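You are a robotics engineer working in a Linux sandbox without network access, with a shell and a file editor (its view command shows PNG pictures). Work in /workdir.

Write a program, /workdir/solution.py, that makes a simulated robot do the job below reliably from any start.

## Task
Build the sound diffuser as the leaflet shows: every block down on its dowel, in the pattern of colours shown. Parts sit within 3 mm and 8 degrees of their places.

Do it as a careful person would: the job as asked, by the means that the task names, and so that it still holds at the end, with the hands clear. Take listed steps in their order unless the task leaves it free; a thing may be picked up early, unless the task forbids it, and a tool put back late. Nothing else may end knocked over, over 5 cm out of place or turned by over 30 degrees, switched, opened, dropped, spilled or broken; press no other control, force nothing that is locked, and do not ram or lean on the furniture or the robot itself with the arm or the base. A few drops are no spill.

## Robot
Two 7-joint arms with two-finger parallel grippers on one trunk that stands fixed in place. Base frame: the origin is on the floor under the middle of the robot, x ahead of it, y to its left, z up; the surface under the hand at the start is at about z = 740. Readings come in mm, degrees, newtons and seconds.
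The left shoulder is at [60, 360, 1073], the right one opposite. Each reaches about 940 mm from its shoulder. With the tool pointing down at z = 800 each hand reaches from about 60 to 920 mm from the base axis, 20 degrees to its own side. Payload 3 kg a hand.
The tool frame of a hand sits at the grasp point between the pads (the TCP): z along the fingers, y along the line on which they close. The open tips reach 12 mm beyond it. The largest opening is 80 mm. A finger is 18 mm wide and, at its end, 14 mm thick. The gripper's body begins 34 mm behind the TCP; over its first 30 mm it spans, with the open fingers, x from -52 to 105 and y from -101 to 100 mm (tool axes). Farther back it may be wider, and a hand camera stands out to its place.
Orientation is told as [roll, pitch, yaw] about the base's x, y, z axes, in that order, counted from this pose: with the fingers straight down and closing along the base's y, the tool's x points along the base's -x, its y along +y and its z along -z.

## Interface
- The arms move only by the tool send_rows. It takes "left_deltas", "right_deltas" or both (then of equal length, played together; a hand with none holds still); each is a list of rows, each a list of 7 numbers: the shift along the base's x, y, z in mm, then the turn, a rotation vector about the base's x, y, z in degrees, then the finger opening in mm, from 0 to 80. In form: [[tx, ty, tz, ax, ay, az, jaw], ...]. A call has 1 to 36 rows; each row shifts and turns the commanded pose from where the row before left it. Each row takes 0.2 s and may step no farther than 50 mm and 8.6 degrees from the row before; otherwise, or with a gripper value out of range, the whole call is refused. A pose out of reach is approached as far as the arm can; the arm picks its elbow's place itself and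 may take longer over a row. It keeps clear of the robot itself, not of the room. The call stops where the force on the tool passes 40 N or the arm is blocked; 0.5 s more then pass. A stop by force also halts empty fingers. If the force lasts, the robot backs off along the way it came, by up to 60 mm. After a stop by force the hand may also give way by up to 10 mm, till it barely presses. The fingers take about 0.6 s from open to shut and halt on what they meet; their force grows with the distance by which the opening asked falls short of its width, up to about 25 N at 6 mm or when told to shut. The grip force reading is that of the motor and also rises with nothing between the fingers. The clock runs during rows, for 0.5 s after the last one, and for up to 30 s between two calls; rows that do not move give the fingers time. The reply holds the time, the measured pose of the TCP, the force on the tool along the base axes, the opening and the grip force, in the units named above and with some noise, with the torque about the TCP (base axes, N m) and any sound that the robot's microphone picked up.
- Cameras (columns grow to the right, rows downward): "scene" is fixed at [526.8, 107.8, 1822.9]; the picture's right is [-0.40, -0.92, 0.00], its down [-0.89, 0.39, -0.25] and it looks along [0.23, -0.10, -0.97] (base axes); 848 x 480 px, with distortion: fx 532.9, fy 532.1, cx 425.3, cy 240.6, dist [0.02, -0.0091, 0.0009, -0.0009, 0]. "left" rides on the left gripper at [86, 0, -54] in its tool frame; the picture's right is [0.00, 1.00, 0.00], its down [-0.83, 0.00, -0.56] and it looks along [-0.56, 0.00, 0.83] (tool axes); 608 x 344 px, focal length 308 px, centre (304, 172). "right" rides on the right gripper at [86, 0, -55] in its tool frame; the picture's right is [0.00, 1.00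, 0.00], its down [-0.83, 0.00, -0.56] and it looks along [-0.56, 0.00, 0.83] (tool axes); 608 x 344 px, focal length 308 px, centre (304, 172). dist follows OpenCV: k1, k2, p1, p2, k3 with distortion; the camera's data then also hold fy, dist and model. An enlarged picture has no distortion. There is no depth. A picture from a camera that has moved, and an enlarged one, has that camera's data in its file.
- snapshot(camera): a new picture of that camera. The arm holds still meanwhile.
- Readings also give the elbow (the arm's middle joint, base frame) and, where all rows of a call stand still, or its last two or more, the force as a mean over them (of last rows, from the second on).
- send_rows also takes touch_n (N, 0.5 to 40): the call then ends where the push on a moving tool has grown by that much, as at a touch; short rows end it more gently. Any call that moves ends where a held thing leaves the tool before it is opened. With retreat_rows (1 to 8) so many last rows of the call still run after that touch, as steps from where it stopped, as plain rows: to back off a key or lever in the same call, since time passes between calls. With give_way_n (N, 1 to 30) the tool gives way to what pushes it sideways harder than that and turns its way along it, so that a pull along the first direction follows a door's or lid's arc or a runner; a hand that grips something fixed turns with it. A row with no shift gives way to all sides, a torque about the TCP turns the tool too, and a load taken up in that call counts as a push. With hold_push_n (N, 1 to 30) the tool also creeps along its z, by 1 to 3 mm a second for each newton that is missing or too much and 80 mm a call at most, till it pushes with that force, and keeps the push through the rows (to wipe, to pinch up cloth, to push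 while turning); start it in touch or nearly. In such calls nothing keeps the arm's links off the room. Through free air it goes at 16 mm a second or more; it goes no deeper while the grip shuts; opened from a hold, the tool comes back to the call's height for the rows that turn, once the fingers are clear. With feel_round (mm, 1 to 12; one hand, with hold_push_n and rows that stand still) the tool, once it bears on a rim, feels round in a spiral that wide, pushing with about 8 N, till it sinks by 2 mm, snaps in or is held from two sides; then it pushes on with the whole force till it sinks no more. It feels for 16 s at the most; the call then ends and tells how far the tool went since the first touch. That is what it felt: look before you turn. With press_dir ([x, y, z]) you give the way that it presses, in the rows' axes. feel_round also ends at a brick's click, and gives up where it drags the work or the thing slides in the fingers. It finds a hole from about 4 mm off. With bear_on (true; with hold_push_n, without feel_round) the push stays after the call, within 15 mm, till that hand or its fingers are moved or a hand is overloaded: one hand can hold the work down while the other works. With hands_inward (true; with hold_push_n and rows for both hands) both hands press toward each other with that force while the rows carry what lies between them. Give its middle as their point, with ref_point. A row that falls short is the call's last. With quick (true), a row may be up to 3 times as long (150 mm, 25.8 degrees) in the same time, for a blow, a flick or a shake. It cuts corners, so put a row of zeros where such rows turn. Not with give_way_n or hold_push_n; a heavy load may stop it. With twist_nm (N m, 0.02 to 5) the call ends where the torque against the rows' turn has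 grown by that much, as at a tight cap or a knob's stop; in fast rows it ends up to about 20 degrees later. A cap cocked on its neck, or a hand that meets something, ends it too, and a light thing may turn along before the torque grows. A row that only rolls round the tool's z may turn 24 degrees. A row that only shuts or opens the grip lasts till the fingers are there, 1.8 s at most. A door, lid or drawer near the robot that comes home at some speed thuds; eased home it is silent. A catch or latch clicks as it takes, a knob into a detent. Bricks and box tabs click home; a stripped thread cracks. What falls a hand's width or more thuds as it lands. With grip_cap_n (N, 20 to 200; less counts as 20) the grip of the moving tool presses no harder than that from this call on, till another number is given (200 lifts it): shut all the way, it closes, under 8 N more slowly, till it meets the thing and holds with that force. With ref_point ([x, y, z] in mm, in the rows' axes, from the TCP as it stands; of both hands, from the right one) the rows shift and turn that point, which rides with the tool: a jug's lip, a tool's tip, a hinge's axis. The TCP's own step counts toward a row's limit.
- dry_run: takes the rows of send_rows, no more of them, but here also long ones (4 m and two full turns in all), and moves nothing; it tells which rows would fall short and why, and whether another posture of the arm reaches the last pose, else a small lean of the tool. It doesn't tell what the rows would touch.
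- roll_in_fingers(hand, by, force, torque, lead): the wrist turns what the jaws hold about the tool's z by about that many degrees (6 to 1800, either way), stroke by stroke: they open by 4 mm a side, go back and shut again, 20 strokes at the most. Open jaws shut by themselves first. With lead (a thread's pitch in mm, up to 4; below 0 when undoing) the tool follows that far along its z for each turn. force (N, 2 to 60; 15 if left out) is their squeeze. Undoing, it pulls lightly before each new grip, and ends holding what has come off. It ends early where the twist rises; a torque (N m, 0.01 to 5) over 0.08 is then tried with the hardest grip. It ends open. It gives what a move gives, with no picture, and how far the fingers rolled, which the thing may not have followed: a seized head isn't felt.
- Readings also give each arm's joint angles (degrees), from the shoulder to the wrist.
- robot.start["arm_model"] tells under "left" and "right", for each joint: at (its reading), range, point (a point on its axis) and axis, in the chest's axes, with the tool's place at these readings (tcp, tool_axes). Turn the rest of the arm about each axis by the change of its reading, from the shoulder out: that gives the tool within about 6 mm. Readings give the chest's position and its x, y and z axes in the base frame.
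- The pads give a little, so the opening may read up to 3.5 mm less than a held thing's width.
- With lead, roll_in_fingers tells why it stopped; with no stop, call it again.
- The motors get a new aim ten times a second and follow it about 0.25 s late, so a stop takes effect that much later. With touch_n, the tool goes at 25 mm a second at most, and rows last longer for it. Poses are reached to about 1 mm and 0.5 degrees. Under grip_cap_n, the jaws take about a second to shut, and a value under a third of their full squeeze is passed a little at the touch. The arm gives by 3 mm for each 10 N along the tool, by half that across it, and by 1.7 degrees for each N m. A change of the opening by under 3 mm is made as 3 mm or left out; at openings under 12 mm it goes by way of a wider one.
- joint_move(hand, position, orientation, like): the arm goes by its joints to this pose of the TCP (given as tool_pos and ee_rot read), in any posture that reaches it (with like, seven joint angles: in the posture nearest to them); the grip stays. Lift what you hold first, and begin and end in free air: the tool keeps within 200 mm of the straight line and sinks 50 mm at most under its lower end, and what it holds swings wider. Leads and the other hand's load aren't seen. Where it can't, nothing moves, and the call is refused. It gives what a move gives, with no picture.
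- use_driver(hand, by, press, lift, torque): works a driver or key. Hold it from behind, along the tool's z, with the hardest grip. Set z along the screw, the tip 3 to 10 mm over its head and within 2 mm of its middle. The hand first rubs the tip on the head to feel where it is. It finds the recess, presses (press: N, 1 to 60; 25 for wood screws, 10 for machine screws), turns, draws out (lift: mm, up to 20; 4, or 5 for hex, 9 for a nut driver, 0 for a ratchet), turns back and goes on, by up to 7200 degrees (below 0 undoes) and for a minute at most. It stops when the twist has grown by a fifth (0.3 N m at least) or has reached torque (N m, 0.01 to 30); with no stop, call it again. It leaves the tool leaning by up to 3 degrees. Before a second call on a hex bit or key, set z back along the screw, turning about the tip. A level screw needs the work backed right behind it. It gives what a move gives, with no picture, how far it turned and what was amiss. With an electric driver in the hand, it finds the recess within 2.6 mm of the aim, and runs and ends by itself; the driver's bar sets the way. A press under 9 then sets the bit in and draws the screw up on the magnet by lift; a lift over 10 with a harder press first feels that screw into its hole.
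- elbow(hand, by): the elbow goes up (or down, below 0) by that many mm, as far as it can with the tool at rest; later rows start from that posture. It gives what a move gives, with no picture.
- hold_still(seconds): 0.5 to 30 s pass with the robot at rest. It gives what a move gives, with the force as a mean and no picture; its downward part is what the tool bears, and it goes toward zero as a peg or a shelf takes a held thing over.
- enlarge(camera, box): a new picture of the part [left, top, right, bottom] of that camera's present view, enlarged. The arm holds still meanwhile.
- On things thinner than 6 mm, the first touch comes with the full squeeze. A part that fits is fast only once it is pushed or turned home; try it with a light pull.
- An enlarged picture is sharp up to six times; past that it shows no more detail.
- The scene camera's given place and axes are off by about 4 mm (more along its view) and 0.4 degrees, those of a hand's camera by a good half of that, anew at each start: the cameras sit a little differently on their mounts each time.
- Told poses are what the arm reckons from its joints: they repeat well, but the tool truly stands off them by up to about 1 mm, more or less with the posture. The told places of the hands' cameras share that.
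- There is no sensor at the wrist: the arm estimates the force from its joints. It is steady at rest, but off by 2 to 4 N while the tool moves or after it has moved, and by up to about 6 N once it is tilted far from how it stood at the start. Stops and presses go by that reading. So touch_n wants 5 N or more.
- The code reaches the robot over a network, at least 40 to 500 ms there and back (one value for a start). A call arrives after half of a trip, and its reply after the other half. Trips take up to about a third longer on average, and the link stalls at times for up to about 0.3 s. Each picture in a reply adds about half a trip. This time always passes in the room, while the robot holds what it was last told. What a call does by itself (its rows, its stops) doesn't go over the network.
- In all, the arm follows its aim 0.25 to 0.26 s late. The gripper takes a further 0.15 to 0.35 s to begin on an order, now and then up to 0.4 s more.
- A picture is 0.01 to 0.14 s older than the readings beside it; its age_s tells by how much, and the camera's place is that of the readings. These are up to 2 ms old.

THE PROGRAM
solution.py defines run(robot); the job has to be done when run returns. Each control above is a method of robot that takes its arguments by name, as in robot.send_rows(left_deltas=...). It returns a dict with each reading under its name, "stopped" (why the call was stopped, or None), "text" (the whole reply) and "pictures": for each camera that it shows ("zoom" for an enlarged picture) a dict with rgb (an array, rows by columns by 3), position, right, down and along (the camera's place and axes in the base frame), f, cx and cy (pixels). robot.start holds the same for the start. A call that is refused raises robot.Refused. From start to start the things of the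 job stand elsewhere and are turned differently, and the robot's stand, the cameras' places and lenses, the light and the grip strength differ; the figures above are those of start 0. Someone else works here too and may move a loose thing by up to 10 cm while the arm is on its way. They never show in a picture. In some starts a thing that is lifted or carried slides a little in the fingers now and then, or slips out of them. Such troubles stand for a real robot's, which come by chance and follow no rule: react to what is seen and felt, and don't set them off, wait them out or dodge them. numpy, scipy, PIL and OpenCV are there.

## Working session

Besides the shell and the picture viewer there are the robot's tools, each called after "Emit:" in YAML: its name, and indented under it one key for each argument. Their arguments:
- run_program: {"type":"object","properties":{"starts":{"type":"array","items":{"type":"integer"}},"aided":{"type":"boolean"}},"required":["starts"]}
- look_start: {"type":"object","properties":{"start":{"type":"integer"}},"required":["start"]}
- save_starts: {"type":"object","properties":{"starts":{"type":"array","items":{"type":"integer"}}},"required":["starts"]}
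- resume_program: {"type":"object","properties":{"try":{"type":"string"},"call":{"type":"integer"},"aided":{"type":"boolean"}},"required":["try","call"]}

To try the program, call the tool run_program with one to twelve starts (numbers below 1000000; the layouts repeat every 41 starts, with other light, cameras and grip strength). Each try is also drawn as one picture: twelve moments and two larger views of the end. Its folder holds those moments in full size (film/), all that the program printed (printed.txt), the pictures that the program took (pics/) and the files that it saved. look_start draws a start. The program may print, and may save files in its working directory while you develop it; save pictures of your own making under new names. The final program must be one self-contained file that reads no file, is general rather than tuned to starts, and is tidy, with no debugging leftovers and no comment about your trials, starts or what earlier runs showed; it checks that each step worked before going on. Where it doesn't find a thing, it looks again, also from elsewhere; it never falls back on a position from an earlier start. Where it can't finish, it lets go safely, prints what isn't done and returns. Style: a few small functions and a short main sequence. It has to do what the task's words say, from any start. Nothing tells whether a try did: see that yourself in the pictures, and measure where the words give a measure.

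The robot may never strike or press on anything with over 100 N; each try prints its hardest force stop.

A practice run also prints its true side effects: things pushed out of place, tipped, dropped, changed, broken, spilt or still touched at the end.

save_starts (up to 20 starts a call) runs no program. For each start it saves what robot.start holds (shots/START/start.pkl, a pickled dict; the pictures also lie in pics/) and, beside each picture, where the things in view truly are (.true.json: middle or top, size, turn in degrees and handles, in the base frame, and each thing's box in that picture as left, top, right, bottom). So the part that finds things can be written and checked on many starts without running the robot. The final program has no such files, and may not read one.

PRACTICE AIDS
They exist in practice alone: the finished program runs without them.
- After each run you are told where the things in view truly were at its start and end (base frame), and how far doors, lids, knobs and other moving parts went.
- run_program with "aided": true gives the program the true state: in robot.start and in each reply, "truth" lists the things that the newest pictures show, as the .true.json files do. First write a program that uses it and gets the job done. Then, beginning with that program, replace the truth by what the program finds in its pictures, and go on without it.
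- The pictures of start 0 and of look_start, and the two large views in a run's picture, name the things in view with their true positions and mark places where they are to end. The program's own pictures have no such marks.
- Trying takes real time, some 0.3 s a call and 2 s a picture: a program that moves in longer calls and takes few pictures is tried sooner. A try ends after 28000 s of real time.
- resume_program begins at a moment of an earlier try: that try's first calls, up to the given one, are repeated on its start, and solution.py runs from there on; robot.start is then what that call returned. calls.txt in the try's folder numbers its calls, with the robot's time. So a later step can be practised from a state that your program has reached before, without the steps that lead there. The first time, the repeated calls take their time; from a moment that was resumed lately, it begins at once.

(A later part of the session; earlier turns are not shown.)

```bash
cd /workdir; cat src/b_pictures.py src/c_finding.py src/d_leaflet.py
```

```text
# ---------------------------------------------------------------- pictures

def camera_pose(picture):
    at = np.eye(4)
    at[:3] = np.array([picture[key] for key in ('right', 'down', 'along', 'position')]).T
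    return at


def table_grey(rgb):
    pixels = cv2.GaussianBlur(rgb[:250].astype(np.float32), (0, 0), 1).reshape(-1, 3) + 3
    red, blue = -np.diff(np.log(pixels)).T
    plain = (abs(red) < .25) & (abs(blue) < .25) & (red - blue > -.2) & (pixels.max(1) > 45)
    return np.median(pixels[plain], 0)


def colour_costs(rgb, grey):
    log = np.log((rgb + 3) / grey)
    tone = np.concatenate([-np.diff(log), log.max(-1, keepdims=True)], -1)
    return {name: (((tone - mean) / spread) ** 2).sum(-1) + 2 * np.log(spread).sum()
            for name, (mean, spread) in PALETTE.items()}


class View:
    """A hand camera's picture, with its geometry and a colour name for each pixel."""

    def __init__(self, picture, camera, hand, opening, grey):
        self.hand, self.eye, self.focal, self.grey = hand, camera[:3, 3], picture['f'], grey
        lens = [[self.focal, 0, picture['cx'] - .5], [0, self.focal, picture['cy'] - .5], [0, 0, 1]]
        self.matrix = lens @ inv(camera)[:3]
        self.fingers = moved(finger_boxes(opening, 2), hand)
        self.rgb = cv2.GaussianBlur(picture['rgb'].astype(np.float32), (0, 0), .7)
        self.light = cv2.GaussianBlur((picture['rgb'] / np.float32(255)) ** 2, (0, 0), .7)
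        costs = colour_costs(cv2.GaussianBlur(self.rgb, (0, 0), .7), grey)
        self.labels = np.argmin(list(costs.values()), 0).astype(np.uint8)
        self.labels[self.covered(self.fingers)] = UNSEEN

    def project(self, points):
        image = points @ self.matrix[:, :3].T + self.matrix[:, 3]
        return image[..., :2] / np.maximum(image[..., 2:], 1)

    def rays(self, pixels):
        return unit(np.insert(pixels, 2, 1, -1) @ inv(self.matrix[:, :3]).T)

    def covered(self, boxes):
        mask = np.zeros_like(self.labels)
        for box in boxes:
            cv2.fillConvexPoly(mask, cv2.convexHull(self.project(box.corners).round().astype(np.int32)), 1)
        return mask > 0

    def shows(self, kinds):
        return np.isin(self.labels, [list(PALETTE).index(kind) for kind in kinds])

    def shows_at(self, points, kinds):
        pixels = self.project(points)
        columns, rows = pixels[self.inside(pixels)].round().astype(int).T
        return np.isin(self.labels[rows, columns], [list(PALETTE).index(kind) for kind in kinds])

    def inside(self, pixels):
        return ((pixels > 4) & (pixels < np.array(self.labels.shape[::-1]) - 5)).all(-1)


def ray_depths(eye, points, boxes):
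    """How far from the eye the ray to each point enters each box."""
    at, half = np.array([box.at for box in boxes]), np.array([box.half for box in boxes])
    start = np.einsum('mji,mj->mi', at[:, :3, :3], eye - at[:, :3, 3])
    way = np.einsum('mji,nj->nmi', at[:, :3, :3], unit(points - eye)) + 1e-9
    a, b = (-half - start) / way, (half - start) / way
    near, far = np.minimum(a, b).max(2), np.maximum(a, b).min(2)
    return np.where((near < far) & (near > 0), near, np.inf)


def outline(box, view):
    """Points and outward normals along the silhouette of a box with rounded edges."""
    eye, core = apply(inv(box.at), view.eye), box.half - box.radius
    step = 4 * norm(eye) / view.focal
    points, normals = [np.zeros((0, 3))], [np.zeros((0, 3))]
    for k, s, t in itertools.product(range(3), (-1, 1), (-1, 1)):
        i, j = (k + 1) % 3, (k + 2) % 3
        if (s * eye[i] > core[i]) != (t * eye[j] > core[j]):
            normal, edge = np.zeros(3), np.zeros((int(2 * core[k] / step), 3))
            normal[[i, j]] = eye[j] - t * core[j], s * core[i] - eye[i]
            normal = unit(normal) * np.sign(s * normal[i] + t * normal[j])
            edge[:, [i, j]] = s * core[i], t * core[j]
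            edge[:, k] = (np.arange(len(edge)) - (len(edge) - 1) / 2) * step
            points.append(edge + normal * box.radius)
            normals.append(np.tile(normal, (len(edge), 1)))
    return apply(box.at, np.vstack(points)), np.vstack(normals) @ box.at[:3, :3].T


def visible_outline(view, parts, others):
    """The outline points of the parts that stand out against something else."""
    outlines = [outline(box, view) for box in parts]
    owner = np.repeat(np.arange(len(parts)), [len(points) for points, _ in outlines])
    points, normals = map(np.vstack, zip(*outlines))
    boxes = parts + others + view.fingers
    kinds = np.array([box.kind for box in boxes])
    depth = norm(points - view.eye, axis=1)
    aside = normals * (2.5 * depth / view.focal)[:, None]
    inner, outer = (ray_depths(view.eye, points + s * aside, boxes) for s in (-1, 1))
    outer[np.arange(len(points)), owner] = np.inf
    distinct = (kinds[outer.argmin(1)] != kinds[owner]) | np.isinf(outer.min(1))
    keep = (inner.argmin(1) == owner) & (outer.min(1) > depth - 4) & distinct
    keep &= view.inside(view.project(points))
    return points[keep], normals[keep]


def edge_profiles(view, points, normals, reach):
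    """Direction across the outline at each point, and the contrast there by half pixels."""
    pixels = view.project(points)
    along = unit(view.project(points + .1 * np.cross(normals, unit(points - view.eye))) - pixels)
    across = along[:, ::-1] * (1, -1)
    line = pixels[:, None] + np.arange(-reach - 1, reach + 1.1, .5)[:, None] * across[:, None]
    light = sum(cv2.remap(view.light, (line + t * along[:, None]).astype(np.float32), None,
                          cv2.INTER_LINEAR, borderMode=cv2.BORDER_REPLICATE) for t in (-2, 0, 2)) / 3
    change = (light[:, 4:] - light[:, :-4]) / (cv2.blur(light, (25, 1))[:, 2:-2] + .03)
    return across, norm(change - change.mean(2, keepdims=True) / 2, axis=2)


def coarse_step(slopes, profiles, reach):
    """Random search for the step that brings the most outline points on to edges."""
    random, step, free = np.random.default_rng(0), np.zeros(6), abs(slopes).max(0) > 1e-3
    for spread in (1.3, .6, .3, .12):
        soft = cv2.GaussianBlur(profiles / (profiles + .15), (0, 0), max(1.5, spread * reach / 5),
                                sigmaY=.01)
        tries = np.vstack([step, step + random.normal(size=(2000, 6)) * spread * free])
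        index = np.clip(np.rint(2 * (slopes @ tries.T + reach)).astype(int), 0, 4 * reach)
        scores = np.take_along_axis(soft, index, 1).mean(0) - .002 * (tries ** 2).sum(1)
        step = tries[scores.argmax()]
    return step


def fine_step(slopes, profiles, reach, so_far):
    """Robust least squares on the strongest edges; also the share of points that lie on one."""
    index = np.clip(profiles.argmax(1), 1, profiles.shape[1] - 2)
    a, b, c = (profiles[np.arange(len(index)), index + k] for k in (-1, 0, 1))
    offset = (index + np.clip((a - c) / (2 * (a - 2 * b + c) - 1e-9), -.5, .5)) / 2 - reach
    strength, step = b * (b >= np.maximum(a, c)), np.zeros(6)
    for scale in (reach / 2, reach / 3, .5, .5):
        weight = 4 * strength ** 2 / (strength ** 2 + .01)
        weighted = slopes.T * weight / (1 + ((offset - slopes @ step) / scale) ** 2) ** 2
        step = np.linalg.solve(weighted @ slopes + np.eye(6), weighted @ offset - so_far)
    return step, np.mean((strength > .05) & (abs(offset - slopes @ step) < 1.2))


def fit(views, parts, at, doubt, others=(), reach=10):
    """Pose of a body, guessed as `at` give or take `doubt`, and how well its edges match."""
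    change, support = np.zeros(6), 0.

    def posed(units):
        return at @ pose(*(units * doubt).reshape(2, 3))

    for stage, search in enumerate((reach, 4, 2, 2)):
        now, slopes, profiles = posed(change), [], []
        nudges = [posed(change + .01 * axis) @ inv(now) for axis in np.eye(6)]
        for view in views:
            points, normals = visible_outline(view, moved(parts, now), list(others))
            if len(points):
                across, profile = edge_profiles(view, points, normals, search)
                shifts = [view.project(apply(n, points)) - view.project(points) for n in nudges]
                slopes.append(100 * (shifts * across).sum(2).T)
                profiles.append(profile)
        if sum(map(len, slopes)) < 12:
            return at, 0.
        if stage == 0:
            step = coarse_step(np.vstack(slopes), np.vstack(profiles), search)
        else:
            step, support = fine_step(np.vstack(slopes), np.vstack(profiles), search, change)
        change = change + step
    return posed(change), support


def true_mount(pictures, mount, grey):
    """The camera's place on the hand, corrected by where it sees the open fingers' pads."""
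    views = [View(picture, mount, np.eye(4), 80, grey) for picture in pictures]
    for view in views:
        view.fingers = [span('pad', (-12, -40, -17), (18, 40, 8))]
    pads = [span('pad', (-6.3, s * 30, -12), (13.5, s * 51.3, 2.6), .1) for s in (-1, 1)]
    guesses = [pose(depth * mount[:3, 2]) for depth in range(-9, 10, 3)]
    error, support = max((fit(views, pads, guess, (2, 2, 2, 0, 0, 0), reach=24) for guess in guesses),
                         key=lambda result: result[1])
    require(support > .5, 'the fingers do not show clearly')
    return inv(error) @ mount
# ---------------------------------------------------------------- finding things

def overhead(views, z, kinds, ignore=()):
    """Map of how far the views agree that the plane at height z shows one of these colours."""
    plane = np.array([[0, MAP_STEP, MAP[0, 0, 0]], [MAP_STEP, 0, MAP[0, 0, 1]], [0, 0, z], [0, 0, 1]])
    total = np.zeros((*MAP.shape[:2], 2), np.float32)
    for view in views:
        seen = (view.labels != UNSEEN) & ~view.shows(ignore)
        layers = cv2.warpPerspective(np.dstack([view.shows(kinds), seen]).astype(np.float32),
                                     view.matrix @ plane, MAP.shape[1::-1], flags=cv2.WARP_INVERSE_MAP)
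        slant = ((MAP - view.eye[:2]) ** 2).sum(2) / (view.eye[2] - z) ** 2
        total += layers / (1 + slant[..., None]) ** 2
    return total[..., 0] / (total[..., 1] + .01)


def matches(inner, outer, half, yaws, least):
    """Places and yaws, best first, of a rectangle filled in one map and bordered in another."""
    size = int((norm(half) + 10) / MAP_STEP)
    grid = (np.indices((2 * size + 1,) * 2).transpose(1, 2, 0) - size) * MAP_STEP
    scores = []
    for yaw in yaws:
        beyond = (abs(grid @ turned(yaw)[:2, :2]) - half).max(2)
        masks = beyond < -2, (beyond > 2) & (beyond < 8)
        scores.append(sum(cv2.filter2D(layer, -1, (mask / mask.sum()).astype(np.float32))
                          for layer, mask in zip((inner, outer), masks)))
    best, turn = np.max(scores, 0), np.argmax(scores, 0)
    while best.max() > least:
        index = np.unravel_index(best.argmax(), best.shape)
        yield MAP[index], yaws[turn[index]]
        best[norm(MAP - MAP[index], axis=2) < 30] = -1


def share(views, box, kinds, others=(), if_hidden=0.):
    """How much of what is visible of a box has one of these colours."""
    points = apply(box.at, np.random.default_rng(0).uniform(-.85, .85, (150, 3)) * box.half)
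    hits = [if_hidden] * 8
    for view in views:
        free = ray_depths(view.eye, points, [box, *others, *view.fingers]).argmin(1) == 0
        hits += list(view.shows_at(points[free], kinds))
    return np.mean(hits)


def stands_out(views, block, others):
    """How much of a block's outline has another colour just outside it."""
    hits = []
    for view in views:
        points, normals = visible_outline(view, [block], others)
        aside = normals * (3.5 * norm(block.centre - view.eye) / view.focal)
        hits += list(~view.shows_at(points + aside, [block.kind]))
    return np.mean(hits) if hits else 0.


def find_trays(views):
    felt = (overhead(views, TRAY_FLOOR, ['felt'], HEIGHT) > .5).astype(np.uint8)
    felt = cv2.morphologyEx(felt, cv2.MORPH_OPEN, np.ones((5, 5)))
    felt = cv2.morphologyEx(felt, cv2.MORPH_CLOSE, np.ones((15, 15)))
    trays = []
    for contour in cv2.findContours(felt, cv2.RETR_EXTERNAL, cv2.CHAIN_APPROX_NONE)[0]:
        centre, size, yaw = cv2.minAreaRect(np.float32(MAP[contour[:, 0, 1], contour[:, 0, 0]]))
        if min(size) > 120:
            half = np.append(np.array(size) / 2 + 10, TRAY_FLOOR - TABLE)
            trays.append(Box('tray', pose((*centre, TABLE), (0, 0, yaw)), half))
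    return trays


def find_ground(views):
    """Map of where a block can stand: bare table or felt all round."""
    bare = overhead(views, TABLE + 4, ['table', 'paper', 'felt']) > .7
    return cv2.erode(bare.astype(np.uint8), cv2.getStructuringElement(cv2.MORPH_ELLIPSE, (25, 25)),
                     borderValue=0) > 0


def level(point, trays):
    """Height of the surface at a point of the table."""
    inside = any((abs(apply(inv(t.at), (*point[:2], TABLE))) < t.half).all() for t in trays)
    return TRAY_FLOOR if inside else TABLE


def find_frame(views, placed, *guesses):
    """The frame's pose; its brass hanger tells which way round it lies."""
    wood = overhead(views, TABLE + FLOOR_TOP + 4, HEIGHT)
    border = overhead(views, TABLE + FLOOR_TOP + 4, ['rim']) - wood
    for place, yaw in itertools.islice(matches(wood, border, FRAME_HALF - RIM, range(0, 180, 3), .3), 3):
        guesses += tuple(pose((*place, TABLE), (0, 0, yaw + flip)) for flip in (0, 180))
    hanger = span('hanger', (-12, FRAME_HALF[1] + 4, 3), (12, FRAME_HALF[1] + 20, 5))
    parts, found = frame_boxes(placed), []
    for guess in guesses:
        at, support = fit(views, parts, guess, (4, 4, 0, 0, 0, 2))
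        brass = share(views, moved([hanger], at)[0], ['brass', 'orange'], moved(parts, at))
        if support > .4 and (brass > .25 or placed):
            found.append((support + brass / 3, at))
    require(found, 'the frame is not in sight')
    return max(found, key=lambda entry: entry[0])[1]


def aim_error(views, frame):
    """A camera's turn about the TCP, from how its pictures from opposite sides miss the frame."""
    turns = []
    for view in views:
        parts = moved(frame_boxes({}), inv(view.hand) @ frame)
        at, support = fit([view], parts, view.hand, (0, 0, 0, .4, .4, .4))
        if support > .6:
            turns.append(angles_of(inv(view.hand) @ at))
    return pose(angles=np.mean(turns, 0)) if len(turns) > 2 else np.eye(4)


def standing_guesses(views, colour, trays):
    taller = [other for other in HEIGHT if HEIGHT[other] > HEIGHT[colour]]
    solid = np.minimum(overhead(views, TABLE + 4 + HEIGHT[colour], [colour], taller),
                       overhead(views, TRAY_FLOOR + 4, HEIGHT))
    for place, yaw in matches(solid, -solid, np.full(2, WIDTH / 2), range(0, 90, 9), .35):
        yield block_at(colour, pose((*place, level(place, trays) + HEIGHT[colour] / 2), (0, 0, yaw)))


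def refit(views, block, doubt, others=(), reach=10):
    """The block laid on its edges in the views; doubt is along the base's axes."""
    spot = pose(block.centre)
    at, support = fit(views, moved([block], inv(spot)), spot, doubt, others, reach)
    return moved([block], at @ inv(spot))[0], support


def likeliest(views, guesses, doubt, others, least_contrast=0.):
    """How sure the best of some guesses at one block is once it is fitted, and that block."""
    block, support = max((refit(views, guess, doubt, others, 6) for guess in guesses),
                         key=lambda result: result[1])
    contrast = max(stands_out(views, block, others), least_contrast)
    return support * share(views, block, [block.kind], others) * contrast, block


def still_there(views, block, others):
    sureness, seen = likeliest(views, [block], (3, 3, 0, 0, 0, 5), others)
    return sureness > SURE and norm(seen.centre - block.centre) < 6


def looks_seated(views, block, others):
    """False where another colour shows in the block's place, or its edges show it standing proud."""
    seen, support = refit(views, block, (.5, .5, 6, 0, 0, 1), others, 16)
    proud = support > .6 and seen.centre[2] - block.centre[2] > 5
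    return not proud and share(views, block, [block.kind], others, if_hidden=1.) > .15


def apart(block, others):
    return gaps(block.at[None], moved([block], inv(block.at)), others).min()


def find_standing(views, wanted, trays, fixed):
    """The blocks that stand on the table and the trays, tall ones first as they hide the others."""
    blocks = []
    for colour in reversed(HEIGHT):
        guesses = [g for g in standing_guesses(views, colour, trays) if apart(g, fixed + blocks) > -8]
        rated = [likeliest(views, [guess, replace(guess, at=guess.at @ turned(45))], (3, 3, 0, 0, 0, 10),
                           fixed + blocks + [g for g in guesses if norm(g.centre - guess.centre) > 45])
                 for guess in guesses]
        found = []
        for sureness, block in sorted(rated, key=lambda entry: -entry[0]):
            if sureness > SURE and len(found) < wanted[colour] and apart(block, fixed + blocks + found) > -4:
                found.append(block)
        blocks += found
    return blocks


def evidence(view, colour, known):
    """Per pixel: 1 for this colour where no known thing explains it, below 0 for anything else."""
    shown = view.shows([colour])
    score = np.where(shown, 1, np.where(view.shows(['table', 'felt', 'paper']), -1, -.3))
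    score[view.covered(known + view.fingers) & ~shown] = 0
    score[view.covered(box for box in known if box.kind == colour)] = 0
    return cv2.GaussianBlur(score, (0, 0), 1.5)


def nearest(image, pixels):
    """The image's values at the pixels; 0 outside it."""
    columns, rows = np.moveaxis((pixels + 1.5).clip(0, np.add(image.shape[::-1], 1)).astype(int), -1, 0)
    return np.pad(image, 1)[rows, columns]


def agreement(views, scores, points):
    """The mean evidence at each point over the views that take it in."""
    total, count = 0, 1
    for view, score in zip(views, scores):
        pixels = view.project(points)
        total, count = total + nearest(score, pixels), count + view.inside(pixels)
    return total / count


def stray_spots(views, colour, known, near):
    """Places, likeliest first, where a block of this colour may be in any attitude."""
    known = [replace(box, kind='cream') if box.kind == 'floor' else box for box in known]
    points = np.stack([np.insert(MAP[::3, ::3], 2, z, 2) for z in np.arange(TABLE + 12, TABLE + 150, 9)])
    solid = agreement(views, [evidence(view, colour, known) for view in views], points)
    score = uniform_filter(solid, 3) - uniform_filter(solid, (3, 13, 13)).clip(0) - (points[..., 2] - TABLE) / 600
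    if near is not None:
        score -= norm(points[..., :2] - near[:2], axis=-1).clip(0, 300) / 500
    while True:
        spot = points[np.unravel_index(score.argmax(), score.shape)]
        score[norm(points[..., :2] - spot[:2], axis=-1) < 70] = -np.inf
        yield spot


def strange_edges(view, known):
    """Edges that no known thing explains, as complex numbers at twice the angle of their slope."""
    detail = (view.light - cv2.GaussianBlur(view.light, (0, 0), 2)) / (cv2.blur(view.light, (9, 9)) + .03)
    slope = cv2.Sobel(detail, -1, 1, 0) + 1j * cv2.Sobel(detail, -1, 0, 1)
    edges = (slope ** 2).sum(2) / ((abs(slope) ** 2).sum(2) + .1)
    lines = np.vstack([view.project(box.corners)[EDGES] for box in known]).round().astype(np.int32)
    edges[cv2.polylines(view.covered(view.fingers).astype(np.uint8), lines, False, 1, 3) > 0] = 0
    return edges


def edge_agreement(view, edges, corners):
    """How well the twelve edges of each box run along those of a picture."""
    start, end = np.moveaxis(view.project(corners)[:, EDGES], 2, 0)
    across = ((end - start) @ (1j, 1)) ** 2
    return (nearest(edges, np.linspace(start, end, 5)[1:4]).mean(0) * across / (abs(across) + 50)).real.mean(1)


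def stray_guesses(views, colour, spot, known):
    """Blocks near the spot, in any attitude, that keep to the colour and the edges in all the views."""
    scores, edges = zip(*((evidence(view, colour, known), strange_edges(view, known)) for view in views))
    random, shape, poses = np.random.default_rng(0), block_at(colour, np.eye(4)), pose(spot)[None]
    hull = np.array(list(itertools.product((-.9, 0, .9), repeat=3))) * shape.half
    for count, shift, turn, blur in ((60000, 25, 180, 4), (100, 5, 12, 3), (100, 4, 8, 2), (100, 2, 5, 1.5),
                                     (100, 1, 3, 1)):
        nudges = np.tile(np.eye(4), (len(poses) * count, 1, 1))
        nudges[:, :3, 3] = random.normal(0, shift, (len(nudges), 3))
        nudges[:, :3, :3] = Rotation.from_rotvec(random.normal(0, turn, (len(nudges), 3)), True).as_matrix()
        nudges[::count] = np.eye(4)
        tries = poses.repeat(count, 0) @ nudges
        points, corners = (p @ tries[:, :3, :3].transpose(0, 2, 1) + tries[:, None, :3, 3]
                           for p in (hull, shape.corners))
        rating = agreement(views, scores, points).mean(1) - (TABLE - points[..., 2].min(1)).clip(0) / 20
        for view, found in zip(views, edges):
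            rating += 2 * blur * edge_agreement(view, gaussian_filter(found, blur), corners) / len(views)
        best = rating.reshape(60, -1).argmax(1) + np.arange(60) * (len(rating) // 60)
        poses = tries[best[rating[best].argsort()[::-1]]]
    guesses = []
    for block in (block_at(colour, at) for at in poses):
        if all(norm(block.corners[:, None] - other.corners, axis=2).min(1).mean() > 4 for other in guesses):
            guesses.append(block)
    return guesses[:8]


def hole_sign(views, block, others):
    """Above 0 where the underside is seen to have the hole, below 0 where it is seen plain."""
    ring = np.array([turned(angle)[:3, 0] for angle in range(0, 360, 45)])
    points = apply(block.at, np.vstack([2 * ring, 11 * ring]) - (0, 0, block.half[2]))
    signs = [0]
    for view in views:
        facing = unit(points[0] - view.eye) @ block.at[:3, 2]
        free = ray_depths(view.eye, points, [block, *others, *view.fingers]).argmin(1) == 0
        pixels = view.project(points)
        if facing > .3 and free.all() and view.inside(pixels).all():
            light = view.rgb[tuple(pixels.round().astype(int).T[::-1])].sum(1) + 10
            signs.append(facing * (.85 - np.sort(light[:8])[2] / np.median(light[8:])))
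    return sum(signs)


def find_stray(views, colour, spot, known):
    """The block near the spot, its z axis pointing away from its hole, or None."""
    least_contrast = .7 if colour == 'cream' else 0.  # it may lie on the frame's floor, which looks the same
    guesses = stray_guesses(views, colour, spot, known)
    sureness, block = likeliest(views, guesses, (2, 2, 2, 5, 5, 5), known, least_contrast)
    afloat = max(apart(block, known + [TABLE_TOP]), 0)
    solid = [box for box in known if box.kind != 'dowel'] + [TABLE_TOP]
    if sureness - afloat / 100 < SURE or apart(replace(block, half=np.zeros(3)), solid) < 8:
        return None
    ways = [block, replace(block, at=block.at @ pose(angles=(180, 0, 0)))]
    return max(ways, key=lambda way: hole_sign(views, way, known) + way.at[2, 2] / 100)


def quadrilaterals(view):
    """Dark four-sided outlines on a bright ground, corners clockwise from a long side."""
    light = view.rgb.mean(2)
    dark = (light < .55 * cv2.dilate(light, np.ones((41, 41)))).astype(np.uint8)
    for contour in cv2.findContours(dark, cv2.RETR_LIST, cv2.CHAIN_APPROX_NONE)[0]:
        if cv2.contourArea(contour) > 700:
            filled = cv2.drawContours(np.zeros_like(dark), [contour], 0, 1, cv2.FILLED)
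            size = int(cv2.contourArea(contour) ** .5 / 4) | 1
            core = cv2.findNonZero(cv2.morphologyEx(filled, cv2.MORPH_OPEN, np.ones((size, size))))
            if core is not None and len(core) > 700:
                corners = np.float32(cv2.approxPolyN(cv2.convexHull(core), 4)).reshape(-1, 2)
                if len(corners) == 4:
                    sides = norm(corners - np.roll(corners, -1, 0), axis=1)
                    yield from (np.roll(corners, -k - sides.argmax(), 0) for k in (0, 2))


def read_panel(view, corners):
    """Colours of a drawing of the frame from above, and how poorly it fits being one."""
    outer = np.float32([(-1, 1), (1, 1), (1, -1), (-1, -1)] * FRAME_HALF)
    to_picture = cv2.getPerspectiveTransform(outer, corners)

    def sample(points):
        pixels = cv2.perspectiveTransform(np.float32(points), to_picture)
        return cv2.remap(view.rgb, pixels, None, cv2.INTER_LINEAR, borderMode=cv2.BORDER_REPLICATE)

    spots = np.array(list(itertools.product((-1, 0, 1), repeat=2)))
    paper = np.median(sample([[(x, FRAME_HALF[1] + 14) for x in (-100, -60, 60, 100)]])[0], 0)
    hanger = np.median(sample([6 * spots + (0, FRAME_HALF[1] + 10)])[0], 0)
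    cells = sample([8 * spots + cell_pose(cell, 0)[:2, 3] for cell in CELLS])
    costs = colour_costs(cells, paper * (.5, .52, .55))
    costs = np.array([costs[colour].mean(1) for colour in HEIGHT])
    pattern = {cell: list(HEIGHT)[index] for cell, index in zip(CELLS, costs.argmin(0))}
    marked = hanger[2] / paper[2] < .7 * hanger[0] / paper[0] and len(set(pattern.values())) > 2
    return costs.min(0).max() if marked else np.inf, pattern, corners, paper


def find_panel(view):
    return min((read_panel(view, corners) for corners in quadrilaterals(view)),
               key=lambda reading: reading[0], default=(np.inf, None, None, None))


def leaflet_box(view, corners, paper):
    """The leaflet as an obstacle, from where its sheet stands on the table."""
    def on_table(pixels):
        rays = view.rays(pixels)
        return view.eye + rays * (TABLE - view.eye[2]) / np.minimum(rays[:, 2:], -.05)

    sheet = (abs(np.log((view.rgb + 3) / paper)) < .2).all(2).astype(np.uint8)
    patches = cv2.connectedComponents(cv2.morphologyEx(sheet, cv2.MORPH_CLOSE, np.ones((5, 5))))[1]
    around = cv2.polylines(np.zeros_like(sheet), [np.int32(corners)], True, 1, 11) & sheet
    rows, columns = np.nonzero(patches == np.bincount(patches[around > 0]).argmax())
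    ground = on_table(np.c_[columns, rows].astype(float))
    facing = max(map(turned, range(-20, 21)),
                 key=lambda turn: np.sum(ground @ turn[:3, 0] < (ground @ turn[:3, 0]).min() + 10))
    ground = apply(inv(facing), ground)
    foot = np.percentile(ground[:, 0], .2)
    sides = ground[ground[:, 0] < foot + 25, 1]
    lean = facing @ pose((foot, 0, TABLE), (0, 12, 0))
    return moved([span('leaflet', (0, sides.min(), 0), (150, sides.max(), 340))], lean)[0]
```

```bash
cd /workdir; cat dev/t_far.py dev/t_right.py dev/env.py dev/brief.sh; cat src/z_debug.py; cat /tmp/t2.py; diff src_bak_1850/f_planning.py src/f_planning.py
```

```text
from t_plans import *
import warnings; warnings.simplefilter('ignore')
rng=np.random.default_rng(int(sys.argv[2])); out=[]
for run in RUNS[int(sys.argv[1])::2]:
  for trial in range(4):
    t=pickle.load(open(f'/workdir/dev/tab_{start_of(run)}.pkl','rb')); arms=[Arm(R,'left'),Arm(R,'right')]; t0=time.time()
    shift,way=plan_pull(t,arms); t.frame=pose(shift)@t.frame; t.blocks=[b for b in t.blocks if b not in way]
    colour=list(HEIGHT)[trial]; b=max((b for b in t.blocks if b.kind==colour),key=lambda b:b.centre[0]+rng.normal(0,40)); t.blocks.remove(b)
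    for c in CELLS:
        if HEIGHT[t.pattern[c]]<HEIGHT[colour]: t.placed[c]=t.pattern[c]
    t.blocks=[x for x in t.blocks if HEIGHT[x.kind]>=HEIGHT[colour]]
    for _ in range(1000):
        a=rng.uniform(-2,2); p=b.centre+rng.uniform(60,130)*np.array([np.cos(a),np.sin(a),0]); flip=trial<2 and rng.uniform()<.3
        n=block_at(colour,pose((*p[:2],level(p,t.trays)+(b.half[2] if flip else 20)),(0,180 if flip else 90,rng.uniform(0,360))))
        if apart(n,t.blocks+[frame_body(t.frame),t.leaflet])>2 and apart(n,tray_boxes(t.trays))>-.1: break
    t.blocks.append(n); print(start_of(run),colour[:2],n.centre[:2].round().astype(int),'dy %.0f leaf %.0f'%(n.centre[1]-t.middle,apart(n,[t.leaflet])),'%.0f'%lean(n.at),end=' ')
    for _ in range(8):
        if all(map(t.stands,t.blocks)): break
        try: p=next_plan(t,arms)
        except Setback as e:
            print(e,end=''); pickle.dump(t,open(f'/tmp/fail_{start_of(run)}_{colour}.pkl','wb')); break
        t.blocks.remove(p.block); tw=abs((six(p.grip)[5]+45)%90-45)>5; t.blocks.append(replace(p.block,at=raised(p.target@turned(45),-8.28) if abs(p.target[2,0])>.6<abs(p.target[2,1]) else p.target)); out.append((p.arm.side,p.start@p.grip,p.target@p.grip))
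        print('|%s %s %.0f>%.0f b%.0f (%.0f)'%(p.arm.side[0]+'T'*int(tw),p.block.kind[:2],lean(p.start@p.grip),lean(p.target@p.grip),lean(p.target),p.score),end=' ')
    print('%.0fs'%(time.time()-t0),flush=True)
pickle.dump(out,open(f'/tmp/moves{sys.argv[1]}.pkl','wb'))
from t_plans import *
import warnings; warnings.simplefilter('ignore')
rng=np.random.default_rng(int(sys.argv[2])); out=[]
for run in RUNS[int(sys.argv[1])::2]:
  for trial in range(4):
    t=pickle.load(open(f'/workdir/dev/tab_{start_of(run)}.pkl','rb')); arms=[Arm(R,'left'),Arm(R,'right')]; t0=time.time()
    shift,way=plan_pull(t,arms); t.frame=pose(shift)@t.frame; t.blocks=[b for b in t.blocks if b not in way]
    colour=list(HEIGHT)[trial]; b=next(b for b in t.blocks if b.kind==colour); t.blocks.remove(b)
    for c in CELLS:
        if HEIGHT[t.pattern[c]]<HEIGHT[colour]: t.placed[c]=t.pattern[c]
    t.blocks=[x for x in t.blocks if HEIGHT[x.kind]>=HEIGHT[colour]]
    for _ in range(1000):
        u=rng.uniform()**.5; p=b.centre*u+(1-u)*t.frame[:3,3]+rng.normal(0,45,3); flip=trial<2 and rng.uniform()<.3
        n=block_at(colour,pose((*p[:2],level(p,t.trays)+(b.half[2] if flip else 20)),(0,180 if flip else 90,rng.uniform(0,360))))
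        if apart(n,t.blocks+[frame_body(t.frame),t.leaflet])>2 and apart(n,tray_boxes(t.trays))>-.1: break
    t.blocks.append(n); print(start_of(run),colour[:2],n.centre[:2].round().astype(int),'%.0f'%lean(n.at),end=' ')
    for _ in range(8):
        if all(map(t.stands,t.blocks)): break
        try: p=next_plan(t,arms)
        except Setback as e:
            print(e,end=''); pickle.dump(t,open(f'/tmp/fail_{start_of(run)}_{colour}.pkl','wb')); break
        t.blocks.remove(p.block); tw=abs((six(p.grip)[5]+45)%90-45)>5; t.blocks.append(replace(p.block,at=raised(p.target@turned(45),-8.28) if abs(p.target[2,0])>.6<abs(p.target[2,1]) else p.target)); out.append((p.arm.side,p.start@p.grip,p.target@p.grip))
        print('|%s %s %.0f>%.0f b%.0f (%.0f)'%(p.arm.side[0]+'T'*int(tw),p.block.kind[:2],lean(p.start@p.grip),lean(p.target@p.grip),lean(p.target),p.score),end=' ')
    print('%.0fs'%(time.time()-t0),flush=True)
pickle.dump(out,open(f'/tmp/moves{sys.argv[1]}.pkl','wb'))
import glob,sys,pickle,time
sys.path.insert(0,'/workdir/dev')
exec(compile(''.join(open(f).read() for f in sorted(glob.glob('/workdir/src/[a-y]_*.py'))),'/workdir/dev/_all.py','exec'))
open('/workdir/dev/_all.py','w').write(''.join(open(f).read() for f in sorted(glob.glob('/workdir/src/[a-y]_*.py'))))
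from data import load,pics,truth
np.set_printoptions(precision=2,suppress=True,linewidth=200)
def mount_of(s,side):
    d=pickle.load(open(f'/workdir/shots/{s}/start.pkl','rb'))
    return inv(pose(d[side+'_tool_pos'],d[side+'_ee_rot']))@camera_pose(d['pictures'][side]),d['pictures'][side]
def draw(view,p,col=(0,255,0),k=2,im=None,gamma=.7):
    if im is None: im=cv2.resize((255*(view.rgb[:,:,::-1]/255)**gamma).astype(np.uint8),None,fx=k,fy=k,interpolation=cv2.INTER_CUBIC)
    for u in view.project(p): cv2.circle(im,tuple(np.round((u+.5)*k*8-4).astype(int).tolist()),8,col,-1,cv2.LINE_AA,3)
    return im
import re,os
def run_mount(run,side):
    c=load(f'{run}/pics/000_{side}.png'); return c
def start_hand(run,side):
    s=int(run.rsplit('start',1)[1])
    return None
def views_of(run,n=6):
    """views of a recorded run, the hand pose guessed from the nominal mount"""
    nominal=pose((-85.68,0,54.31),(145.78,0,90)); P=pics(run); out=[]; fix={}; grey={}
    for c in P[:n]:
        side='left' if 'left' in c['file'] else 'right'
        if side not in fix:
            grey[side]=table_grey(c["rgb"]); fix[side]=true_mount([p for p in P[:n] if side in p["file"]],nominal,grey[side])
        hand=camera_pose(c)@inv(nominal); out.append(View(c,hand@fix[side],hand,80,grey[side])); out[-1].pic=c
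    return out
RUNS=sorted(glob.glob('/workdir/runs/009_*'))
def start_of(run): return int(run.rsplit('start',1)[1])
def call_pics(run):
    calls=[int(l.split()[0]) for l in open(run+'/calls.txt') if l.split()[-1] in('snapshot','enlarge') and l.split()[0].isdigit()]
    files=[p for p in sorted(glob.glob(run+'/pics/*.png'),key=lambda p:int(os.path.basename(p).split('_')[0])) if not os.path.basename(p).startswith('000') and os.path.exists(p[:-4]+'.json')]
    return dict(zip(calls,files))
_cp={}
def load_view(run,n):
    if run not in _cp: _cp[run]=call_pics(run)
    matrix,hand,opening,grey=pickle.load(open(f'{run}/view_{n:04d}.pkl','rb'))
    c=load(_cp[run][n]); f=c['f']
    lens=np.array([[f,0,c['cx']-.5],[0,f,c['cy']-.5],[0,0,1]]); cam=inv(np.vstack([inv(lens)@matrix,[0,0,0,1]]))
    v=View(c,cam,hand,opening,grey); v.pic=c; v.cam=cam; v.opening=opening; v.n=n
    return v
def boxes(bs): return [Box(*b) for b in bs]
def load_fit(run,n,kind):
    parts,at,doubt,others,reach=pickle.load(open(f'{run}/fit_{n:04d}_{kind}.pkl','rb'))
    return load_view(run,n),boxes(parts),at,doubt,boxes(others),reach
def six(m): return np.r_[m[:3,3], angles_of(m)]
#!/bin/bash
# brief.sh run : the log without routine lines
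grep -v "^   fit\|^SEATED\|^SETTLE [0-9]* [12] True\|^$\|^br \|^bl \|^or \|^cr \|^MOUNT\|^AIM\|^PULL.*\[0 0 0\]" $1/log.txt | awk '/^  mv/ && !/left the tool|reach|thud|blocked|limit/ {next} {print}' | sed 's/ wall [0-9]*//; s/(array//; s/  */ /g; s/\.[ ,]/ /g; s/stopped in row [0-9]* ([a-z]* hand): //' | cut -c1-${2:-200}


# ======== debug wrapper
DROPS = {}
import pickle, builtins, time as _time
_log=open('log.txt','w')
def dprint(*a,**k): builtins.print(*a,**k,file=_log,flush=True)
def print(*a,**k): builtins.print(_n[0],*[str(x)[:110] for x in a],**k); dprint('##',_n[0],*a,**k)
np.set_printoptions(precision=2, suppress=True, linewidth=220)
import warnings; warnings.simplefilter('ignore')
def six(m): return np.r_[m[:3,3], angles_of(m)]
def plain(bs): return [(b.kind,b.at,b.half,b.radius) for b in bs]
_J=[np.full(7,999.),np.full(7,-999.)]; _n=[0]; _E=[1e3]; _T=[None]; _drop=[None]; _ins=[0]
_picture=Arm.picture
def picture(self,box=None):
    p=dict(_picture(self,box)); p['n']=_n[0]; return p
Arm.picture=picture
_tm=true_mount
def true_mount(pictures,mount,grey):
    m=_tm(pictures,mount,grey); dprint('MOUNT',_n[0],six(mount),(inv(mount)@m)[:3,3]); return m
_ae=aim_error
def aim_error(views,frame):
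    _quiet[0]+=1; r=_ae(views,frame); _quiet[0]-=1; dprint('AIM',angles_of(r)); return r
_ff=find_frame
def find_frame(views,placed,*g):
    r=_ff(views,placed,*g); dprint('FRAME',six(r)[[0,1,5]],'%.2f'%_fit(views,frame_boxes(placed),r,(1,1,0,0,0,.5))[1]); return r
_view=Arm.view
def view(self,p):
    v=_view(self,p); v.n=p['n']
    pickle.dump((v.matrix,v.hand,self.opening,v.grey),open('view_%04d.pkl'%v.n,'wb'))
    return v
Arm.view=view
_fit=fit; _quiet=[0]
def fit(views, parts, at, doubt, others=(), reach=10):
    r=_fit(views, parts, at, doubt, others, reach)
    if len(views)==1 and not _quiet[0]:
        dprint('   fit',_n[0],parts[0].kind,six(inv(at)@r[0]),'%.2f'%r[1]); pickle.dump((plain(parts),at,doubt,plain(others),reach),open('fit_%04d_%s.pkl'%(_n[0],parts[0].kind),'wb'))
    return r
_move=Arm.move
def move(self,*t,**k):
    r=_move(self,*t,**k); d=self.reading; s=self.side
    if s=='left' and _T[0] and _T[0].frame is not None: _E[0]=min(_E[0],_T[0].middle+640-d['left_elbow'][1])
    extra=[l[:150] for l in d['text'].split('\n') if l and not l.startswith(('left_','right_','chest','time','left joints','right joints','stopped','stops so far'))]
    j=np.array(d[s+'_joint angles']); _J[0]=np.minimum(_J[0],j); _J[1]=np.maximum(_J[1],j)
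    aim=t[-1] if t else self.at
    if r or k.get('touch_n') or extra or norm((self.at-aim)[:3,3])>4:
        dprint('  mv',_n[0],s[0],'t%.0f'%d['time'],six(self.at).round(1),'err',(six(self.at)-six(aim)).round(1)[:3],'F',d[s+'_wrist_force'],'w',d[s+'_opening'],(r or '')[:70],extra or '')
    return r
Arm.move=move
_re=Arm.raise_elbow
def raise_elbow(self):
    n=_n[0]; e=self.reading[self.side+'_elbow']; a=self.at; _re(self)
    if _n[0]>n: dprint('ELBOW',n,self.side,e,self.reading[self.side+'_elbow'],'%.1f'%norm((self.at-a)[:3,3]),self.opening)
Arm.raise_elbow=raise_elbow
_uw=Arm.unwind
def unwind(self):
    n=_n[0]; j=self.reading[self.side+'_joint angles']; _uw(self)
    if _n[0]>n: dprint('UNWIND',n,self.side,j,self.reading[self.side+'_joint angles'],self.reading['stopped'])
Arm.unwind=unwind
_rows=Arm.rows
def rows(self,targets,step):
    R=list(_rows(self,targets,step))
    if _drop[0] is not None and self.jaw==0 and len(R)>8:
        for r in R[int(_drop[0]*(len(R)-1)):]: r[6]=52.
        R+=[[0.]*6+[52.]]*2+[[0.]*7]*4; _drop[0]=None
    return R
Arm.rows=rows
_insert=insert
def insert(table,plan):
    _ins[0]+=1; _drop[0]=DROPS.get(_ins[0]); return _insert(table,plan)
_settle=settle
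def settle(arm,home,way):
    n=_n[0]; r=_settle(arm,home,way); dprint('SETTLE',n,_n[0]-n,r,'%.1f'%(arm.at-home)[2,3]); return r
_carry=carry_out
def carry_out(table,arms,p):
    dprint('PLAN',_n[0],p.arm.side,p.block.kind,p.block.centre.round(),'->',p.cell,p.target[:3,3].round(),'lean %.0f>%.0f'%(lean(p.start),lean(p.target)),'grip',six(p.grip)[[0,2,5]],'%.0f>%.0f'%(lean(p.start@p.grip),lean(p.target@p.grip)),'score %.1f'%p.score,'wall %.0f'%_E[0])
    _carry(table,arms,p)
_pp=plan_pull
def plan_pull(t,a):
    r=_pp(t,a); dprint('PULL',six(t.frame),r[0],[b.centre.round() for b in r[1]]); return r
_lk=likeliest
def likeliest(*a):
    _quiet[0]+=1; r=_lk(*a); _quiet[0]-=1
    if r[0]>.25 or a[2][3]: dprint('%s %.2f'%(r[1].kind[:2],r[0]),r[1].centre[:2].round().astype(int),end='; ')
    return r
_fs=find_stray
def find_stray(views,colour,spot,known):
    pickle.dump(([v.n for v in views],colour,spot,plain(known)),open('stray_%04d.pkl'%_n[0],'wb')); t0=_time.time()
    dprint('\nSTRAY',_n[0],colour,spot,len(views),end=' '); b=_fs(views,colour,spot,known)
    dprint(b and (six(b.at).round(),'lean %.0f'%lean(b.at),'hole %.2f %.2f'%(hole_sign(views,b,known),hole_sign(views,replace(b,at=b.at@pose(angles=(180,0,0))),known))),'%.0fs'%(_time.time()-t0))
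    return b
_ss=stray_spots
def stray_spots(views,colour,known,near):
    if _T[0].missing(colour): pickle.dump(([v.n for v in views],colour,plain(known),near),open('spots_%04d_%s.pkl'%(_n[0],colour),'wb'))
    return _ss(views,colour,known,near)
_sv=survey
def survey(arms,table):
    _T[0]=table; _sv(arms,table); dprint('\nSURVEY',_n[0],len(table.blocks),len(table.placed))
_ls=looks_seated
def looks_seated(views,block,others):
    seen,support=refit(views,block,(.5,.5,6,0,0,1),others,16); r=_ls(views,block,others)
    dprint('SEATED',block.kind,block.centre.round(),(seen.centre-block.centre).round(1),'%.2f %.2f'%(support,share(views,block,[block.kind],others)),r); return r
_build=build
def build(arms,table):
    try: return _build(arms,table)
    except Setback: raise
    except Exception:
        import traceback; dprint(traceback.format_exc()); raise
class Counter:
    Refused=Exception
    def __init__(s,r): s.r=r; s.start=r.start; s.Refused=r.Refused
    def __getattr__(s,k):
        def f(**kw):
            _n[0]+=1; return getattr(s.r,k)(**kw)
        return f
_run=run
def run(robot):
    _run(Counter(robot)); t=_T[0]; print('wall %.0f'%_E[0],'cpu %.0f'%_time.process_time(),'j',*['%.0f..%.0f'%p for p in zip(*_J)])
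    pickle.dump((t.frame,t.placed,plain(t.blocks)),open('end.pkl','wb'))
import sys; sys.path.insert(0,'/workdir/dev')
from t_plans import *
import warnings; warnings.simplefilter('ignore')
t=pickle.load(open('/workdir/dev/tab_115.pkl','rb')); arms=[Arm(R,'left'),Arm(R,'right')]
shift,way=plan_pull(t,arms); t.frame=pose(shift)@t.frame
b=next(b for b in t.blocks if b.kind=='cream' and b.centre[0]>500); t.blocks.remove(b)
n=block_at('cream',pose((571,-528,763),(0,180,20))); t.blocks.append(n); print(t.near_edge,t.middle,t.frame[:2,3])
for k in range(3):
    L=list(plans(t,arms,[t.blocks[-1]],free_spots(t,t.blocks[-1]),0))
    for p in sorted(L,key=lambda p:-p.score)[:12]: print(p.arm.side,'%.0f'%p.score,six(p.target).round(),'%.0f>%.0f'%(lean(p.start@p.grip),lean(p.target@p.grip)),p.in_the_way and (p.in_the_way.kind,p.in_the_way.centre.round()))
    p=max(L,key=lambda p:p.score); t.blocks[-1]=replace(p.block,at=p.target); print(sorted({tuple(x.target[:2,3].round().astype(int).tolist()) for x in L}))
16a17,20
>     @property
>     def near_edge(self):
>         return MAP[self.ground.mean(1) > .2, 0, 0].min() - 36
> 
103c107
<     standing = np.max([put.max(1) for (_, at), (put, _) in zip(targets, ends) if lean(at) < 1], 0)
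---
>     leans, best_puts = lean(np.array([at for _, at in targets])), np.array([put.max(1) for put, _ in ends])
110,111c114,116
<             stand_up_later = (put.max(1) + standing - awkward).max().clip(-90) / 2 if lean(at) > 1 else 0
<             yield Plan(scores.max() + stand_up_later - lean(at) / 2, arms[a], block, block.at @ QUARTERS[i],
---
>             next_moves = put.max(1) + best_puts[leans < lean(at) - 1] - awkward
>             still_to_do = lean(at) - next_moves.max(initial=-90) if lean(at) > 1 else 0
>             yield Plan(scores.max() - still_to_do / 2, arms[a], block, block.at @ QUARTERS[i],
116,117c121,123
<     """Roomy places to stand a block where both arms reach; a fallen one may be laid there too."""
<     points = MAP[::7, ::7][table.ground[::7, ::7]]
---
>     """Roomy places, well back from the edges, to stand a block; a fallen one may be laid there too."""
>     inland = (MAP[..., 0] > table.near_edge + 120) & (abs(MAP[..., 1] - table.middle) < 480)
>     points = MAP[::7, ::7][(table.ground & inland)[::7, ::7]]
135,136c141
< def best_plan(table, arms, blocks, targets, keep_clear=(), depth=0):
<     """A move to one of the targets or, failing that, one that makes way for it."""
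---
> def direct_plan(table, arms, blocks, targets):
140a146,151
>     return plan
> 
> 
> def best_plan(table, arms, blocks, targets, keep_clear=()):
>     """A move to one of the targets or, failing that, one that makes way for it."""
>     plan = direct_plan(table, arms, blocks, targets)
143,145c154,160
<     require(depth < 3 and (plan.score > HOPELESS or plan.cell), f'a {plan.block.kind} block cannot be gripped')
<     block = plan.in_the_way if plan.score > HOPELESS else plan.block
<     return best_plan(table, arms, [block], free_spots(table, block, keep_clear), keep_clear, depth + 1)
---
>     require(plan.score > HOPELESS or plan.cell, f'a {plan.block.kind} block is out of reach')
>     crowd = (plan.in_the_way if plan.score > HOPELESS else plan.block).centre
>     for block in sorted(table.blocks, key=lambda block: norm(block.centre - crowd))[:6]:
>         clearing = direct_plan(table, arms, [block], free_spots(table, block, keep_clear))
>         if clearing.in_the_way is None:
>             return clearing
>     raise Setback(f'there is no room to grip a {plan.block.kind} block')
190d204
<     near_edge = max(MAP[table.ground.mean(1) > .2, 0, 0].min() - 25, 330)
195,197c209,211
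<         if not shift.any() or not (pinched[fixed].any() or
<                                    (frame_body(table.frame).corners + shift)[:, 0].min() < near_edge):
<             far = np.array([arm.posture(pose(shift) @ seats)[0] > STRETCH - 15 for arm in arms])
---
>         margin = frame_body(table.frame).corners[:, 0].min() + shift[0] - table.near_edge
>         if not shift.any() or (margin > 100 and not pinched[fixed].any()):
>             far = np.array([arm.posture(pose(shift) @ seats)[0] > STRETCH - 27 for arm in arms])
```

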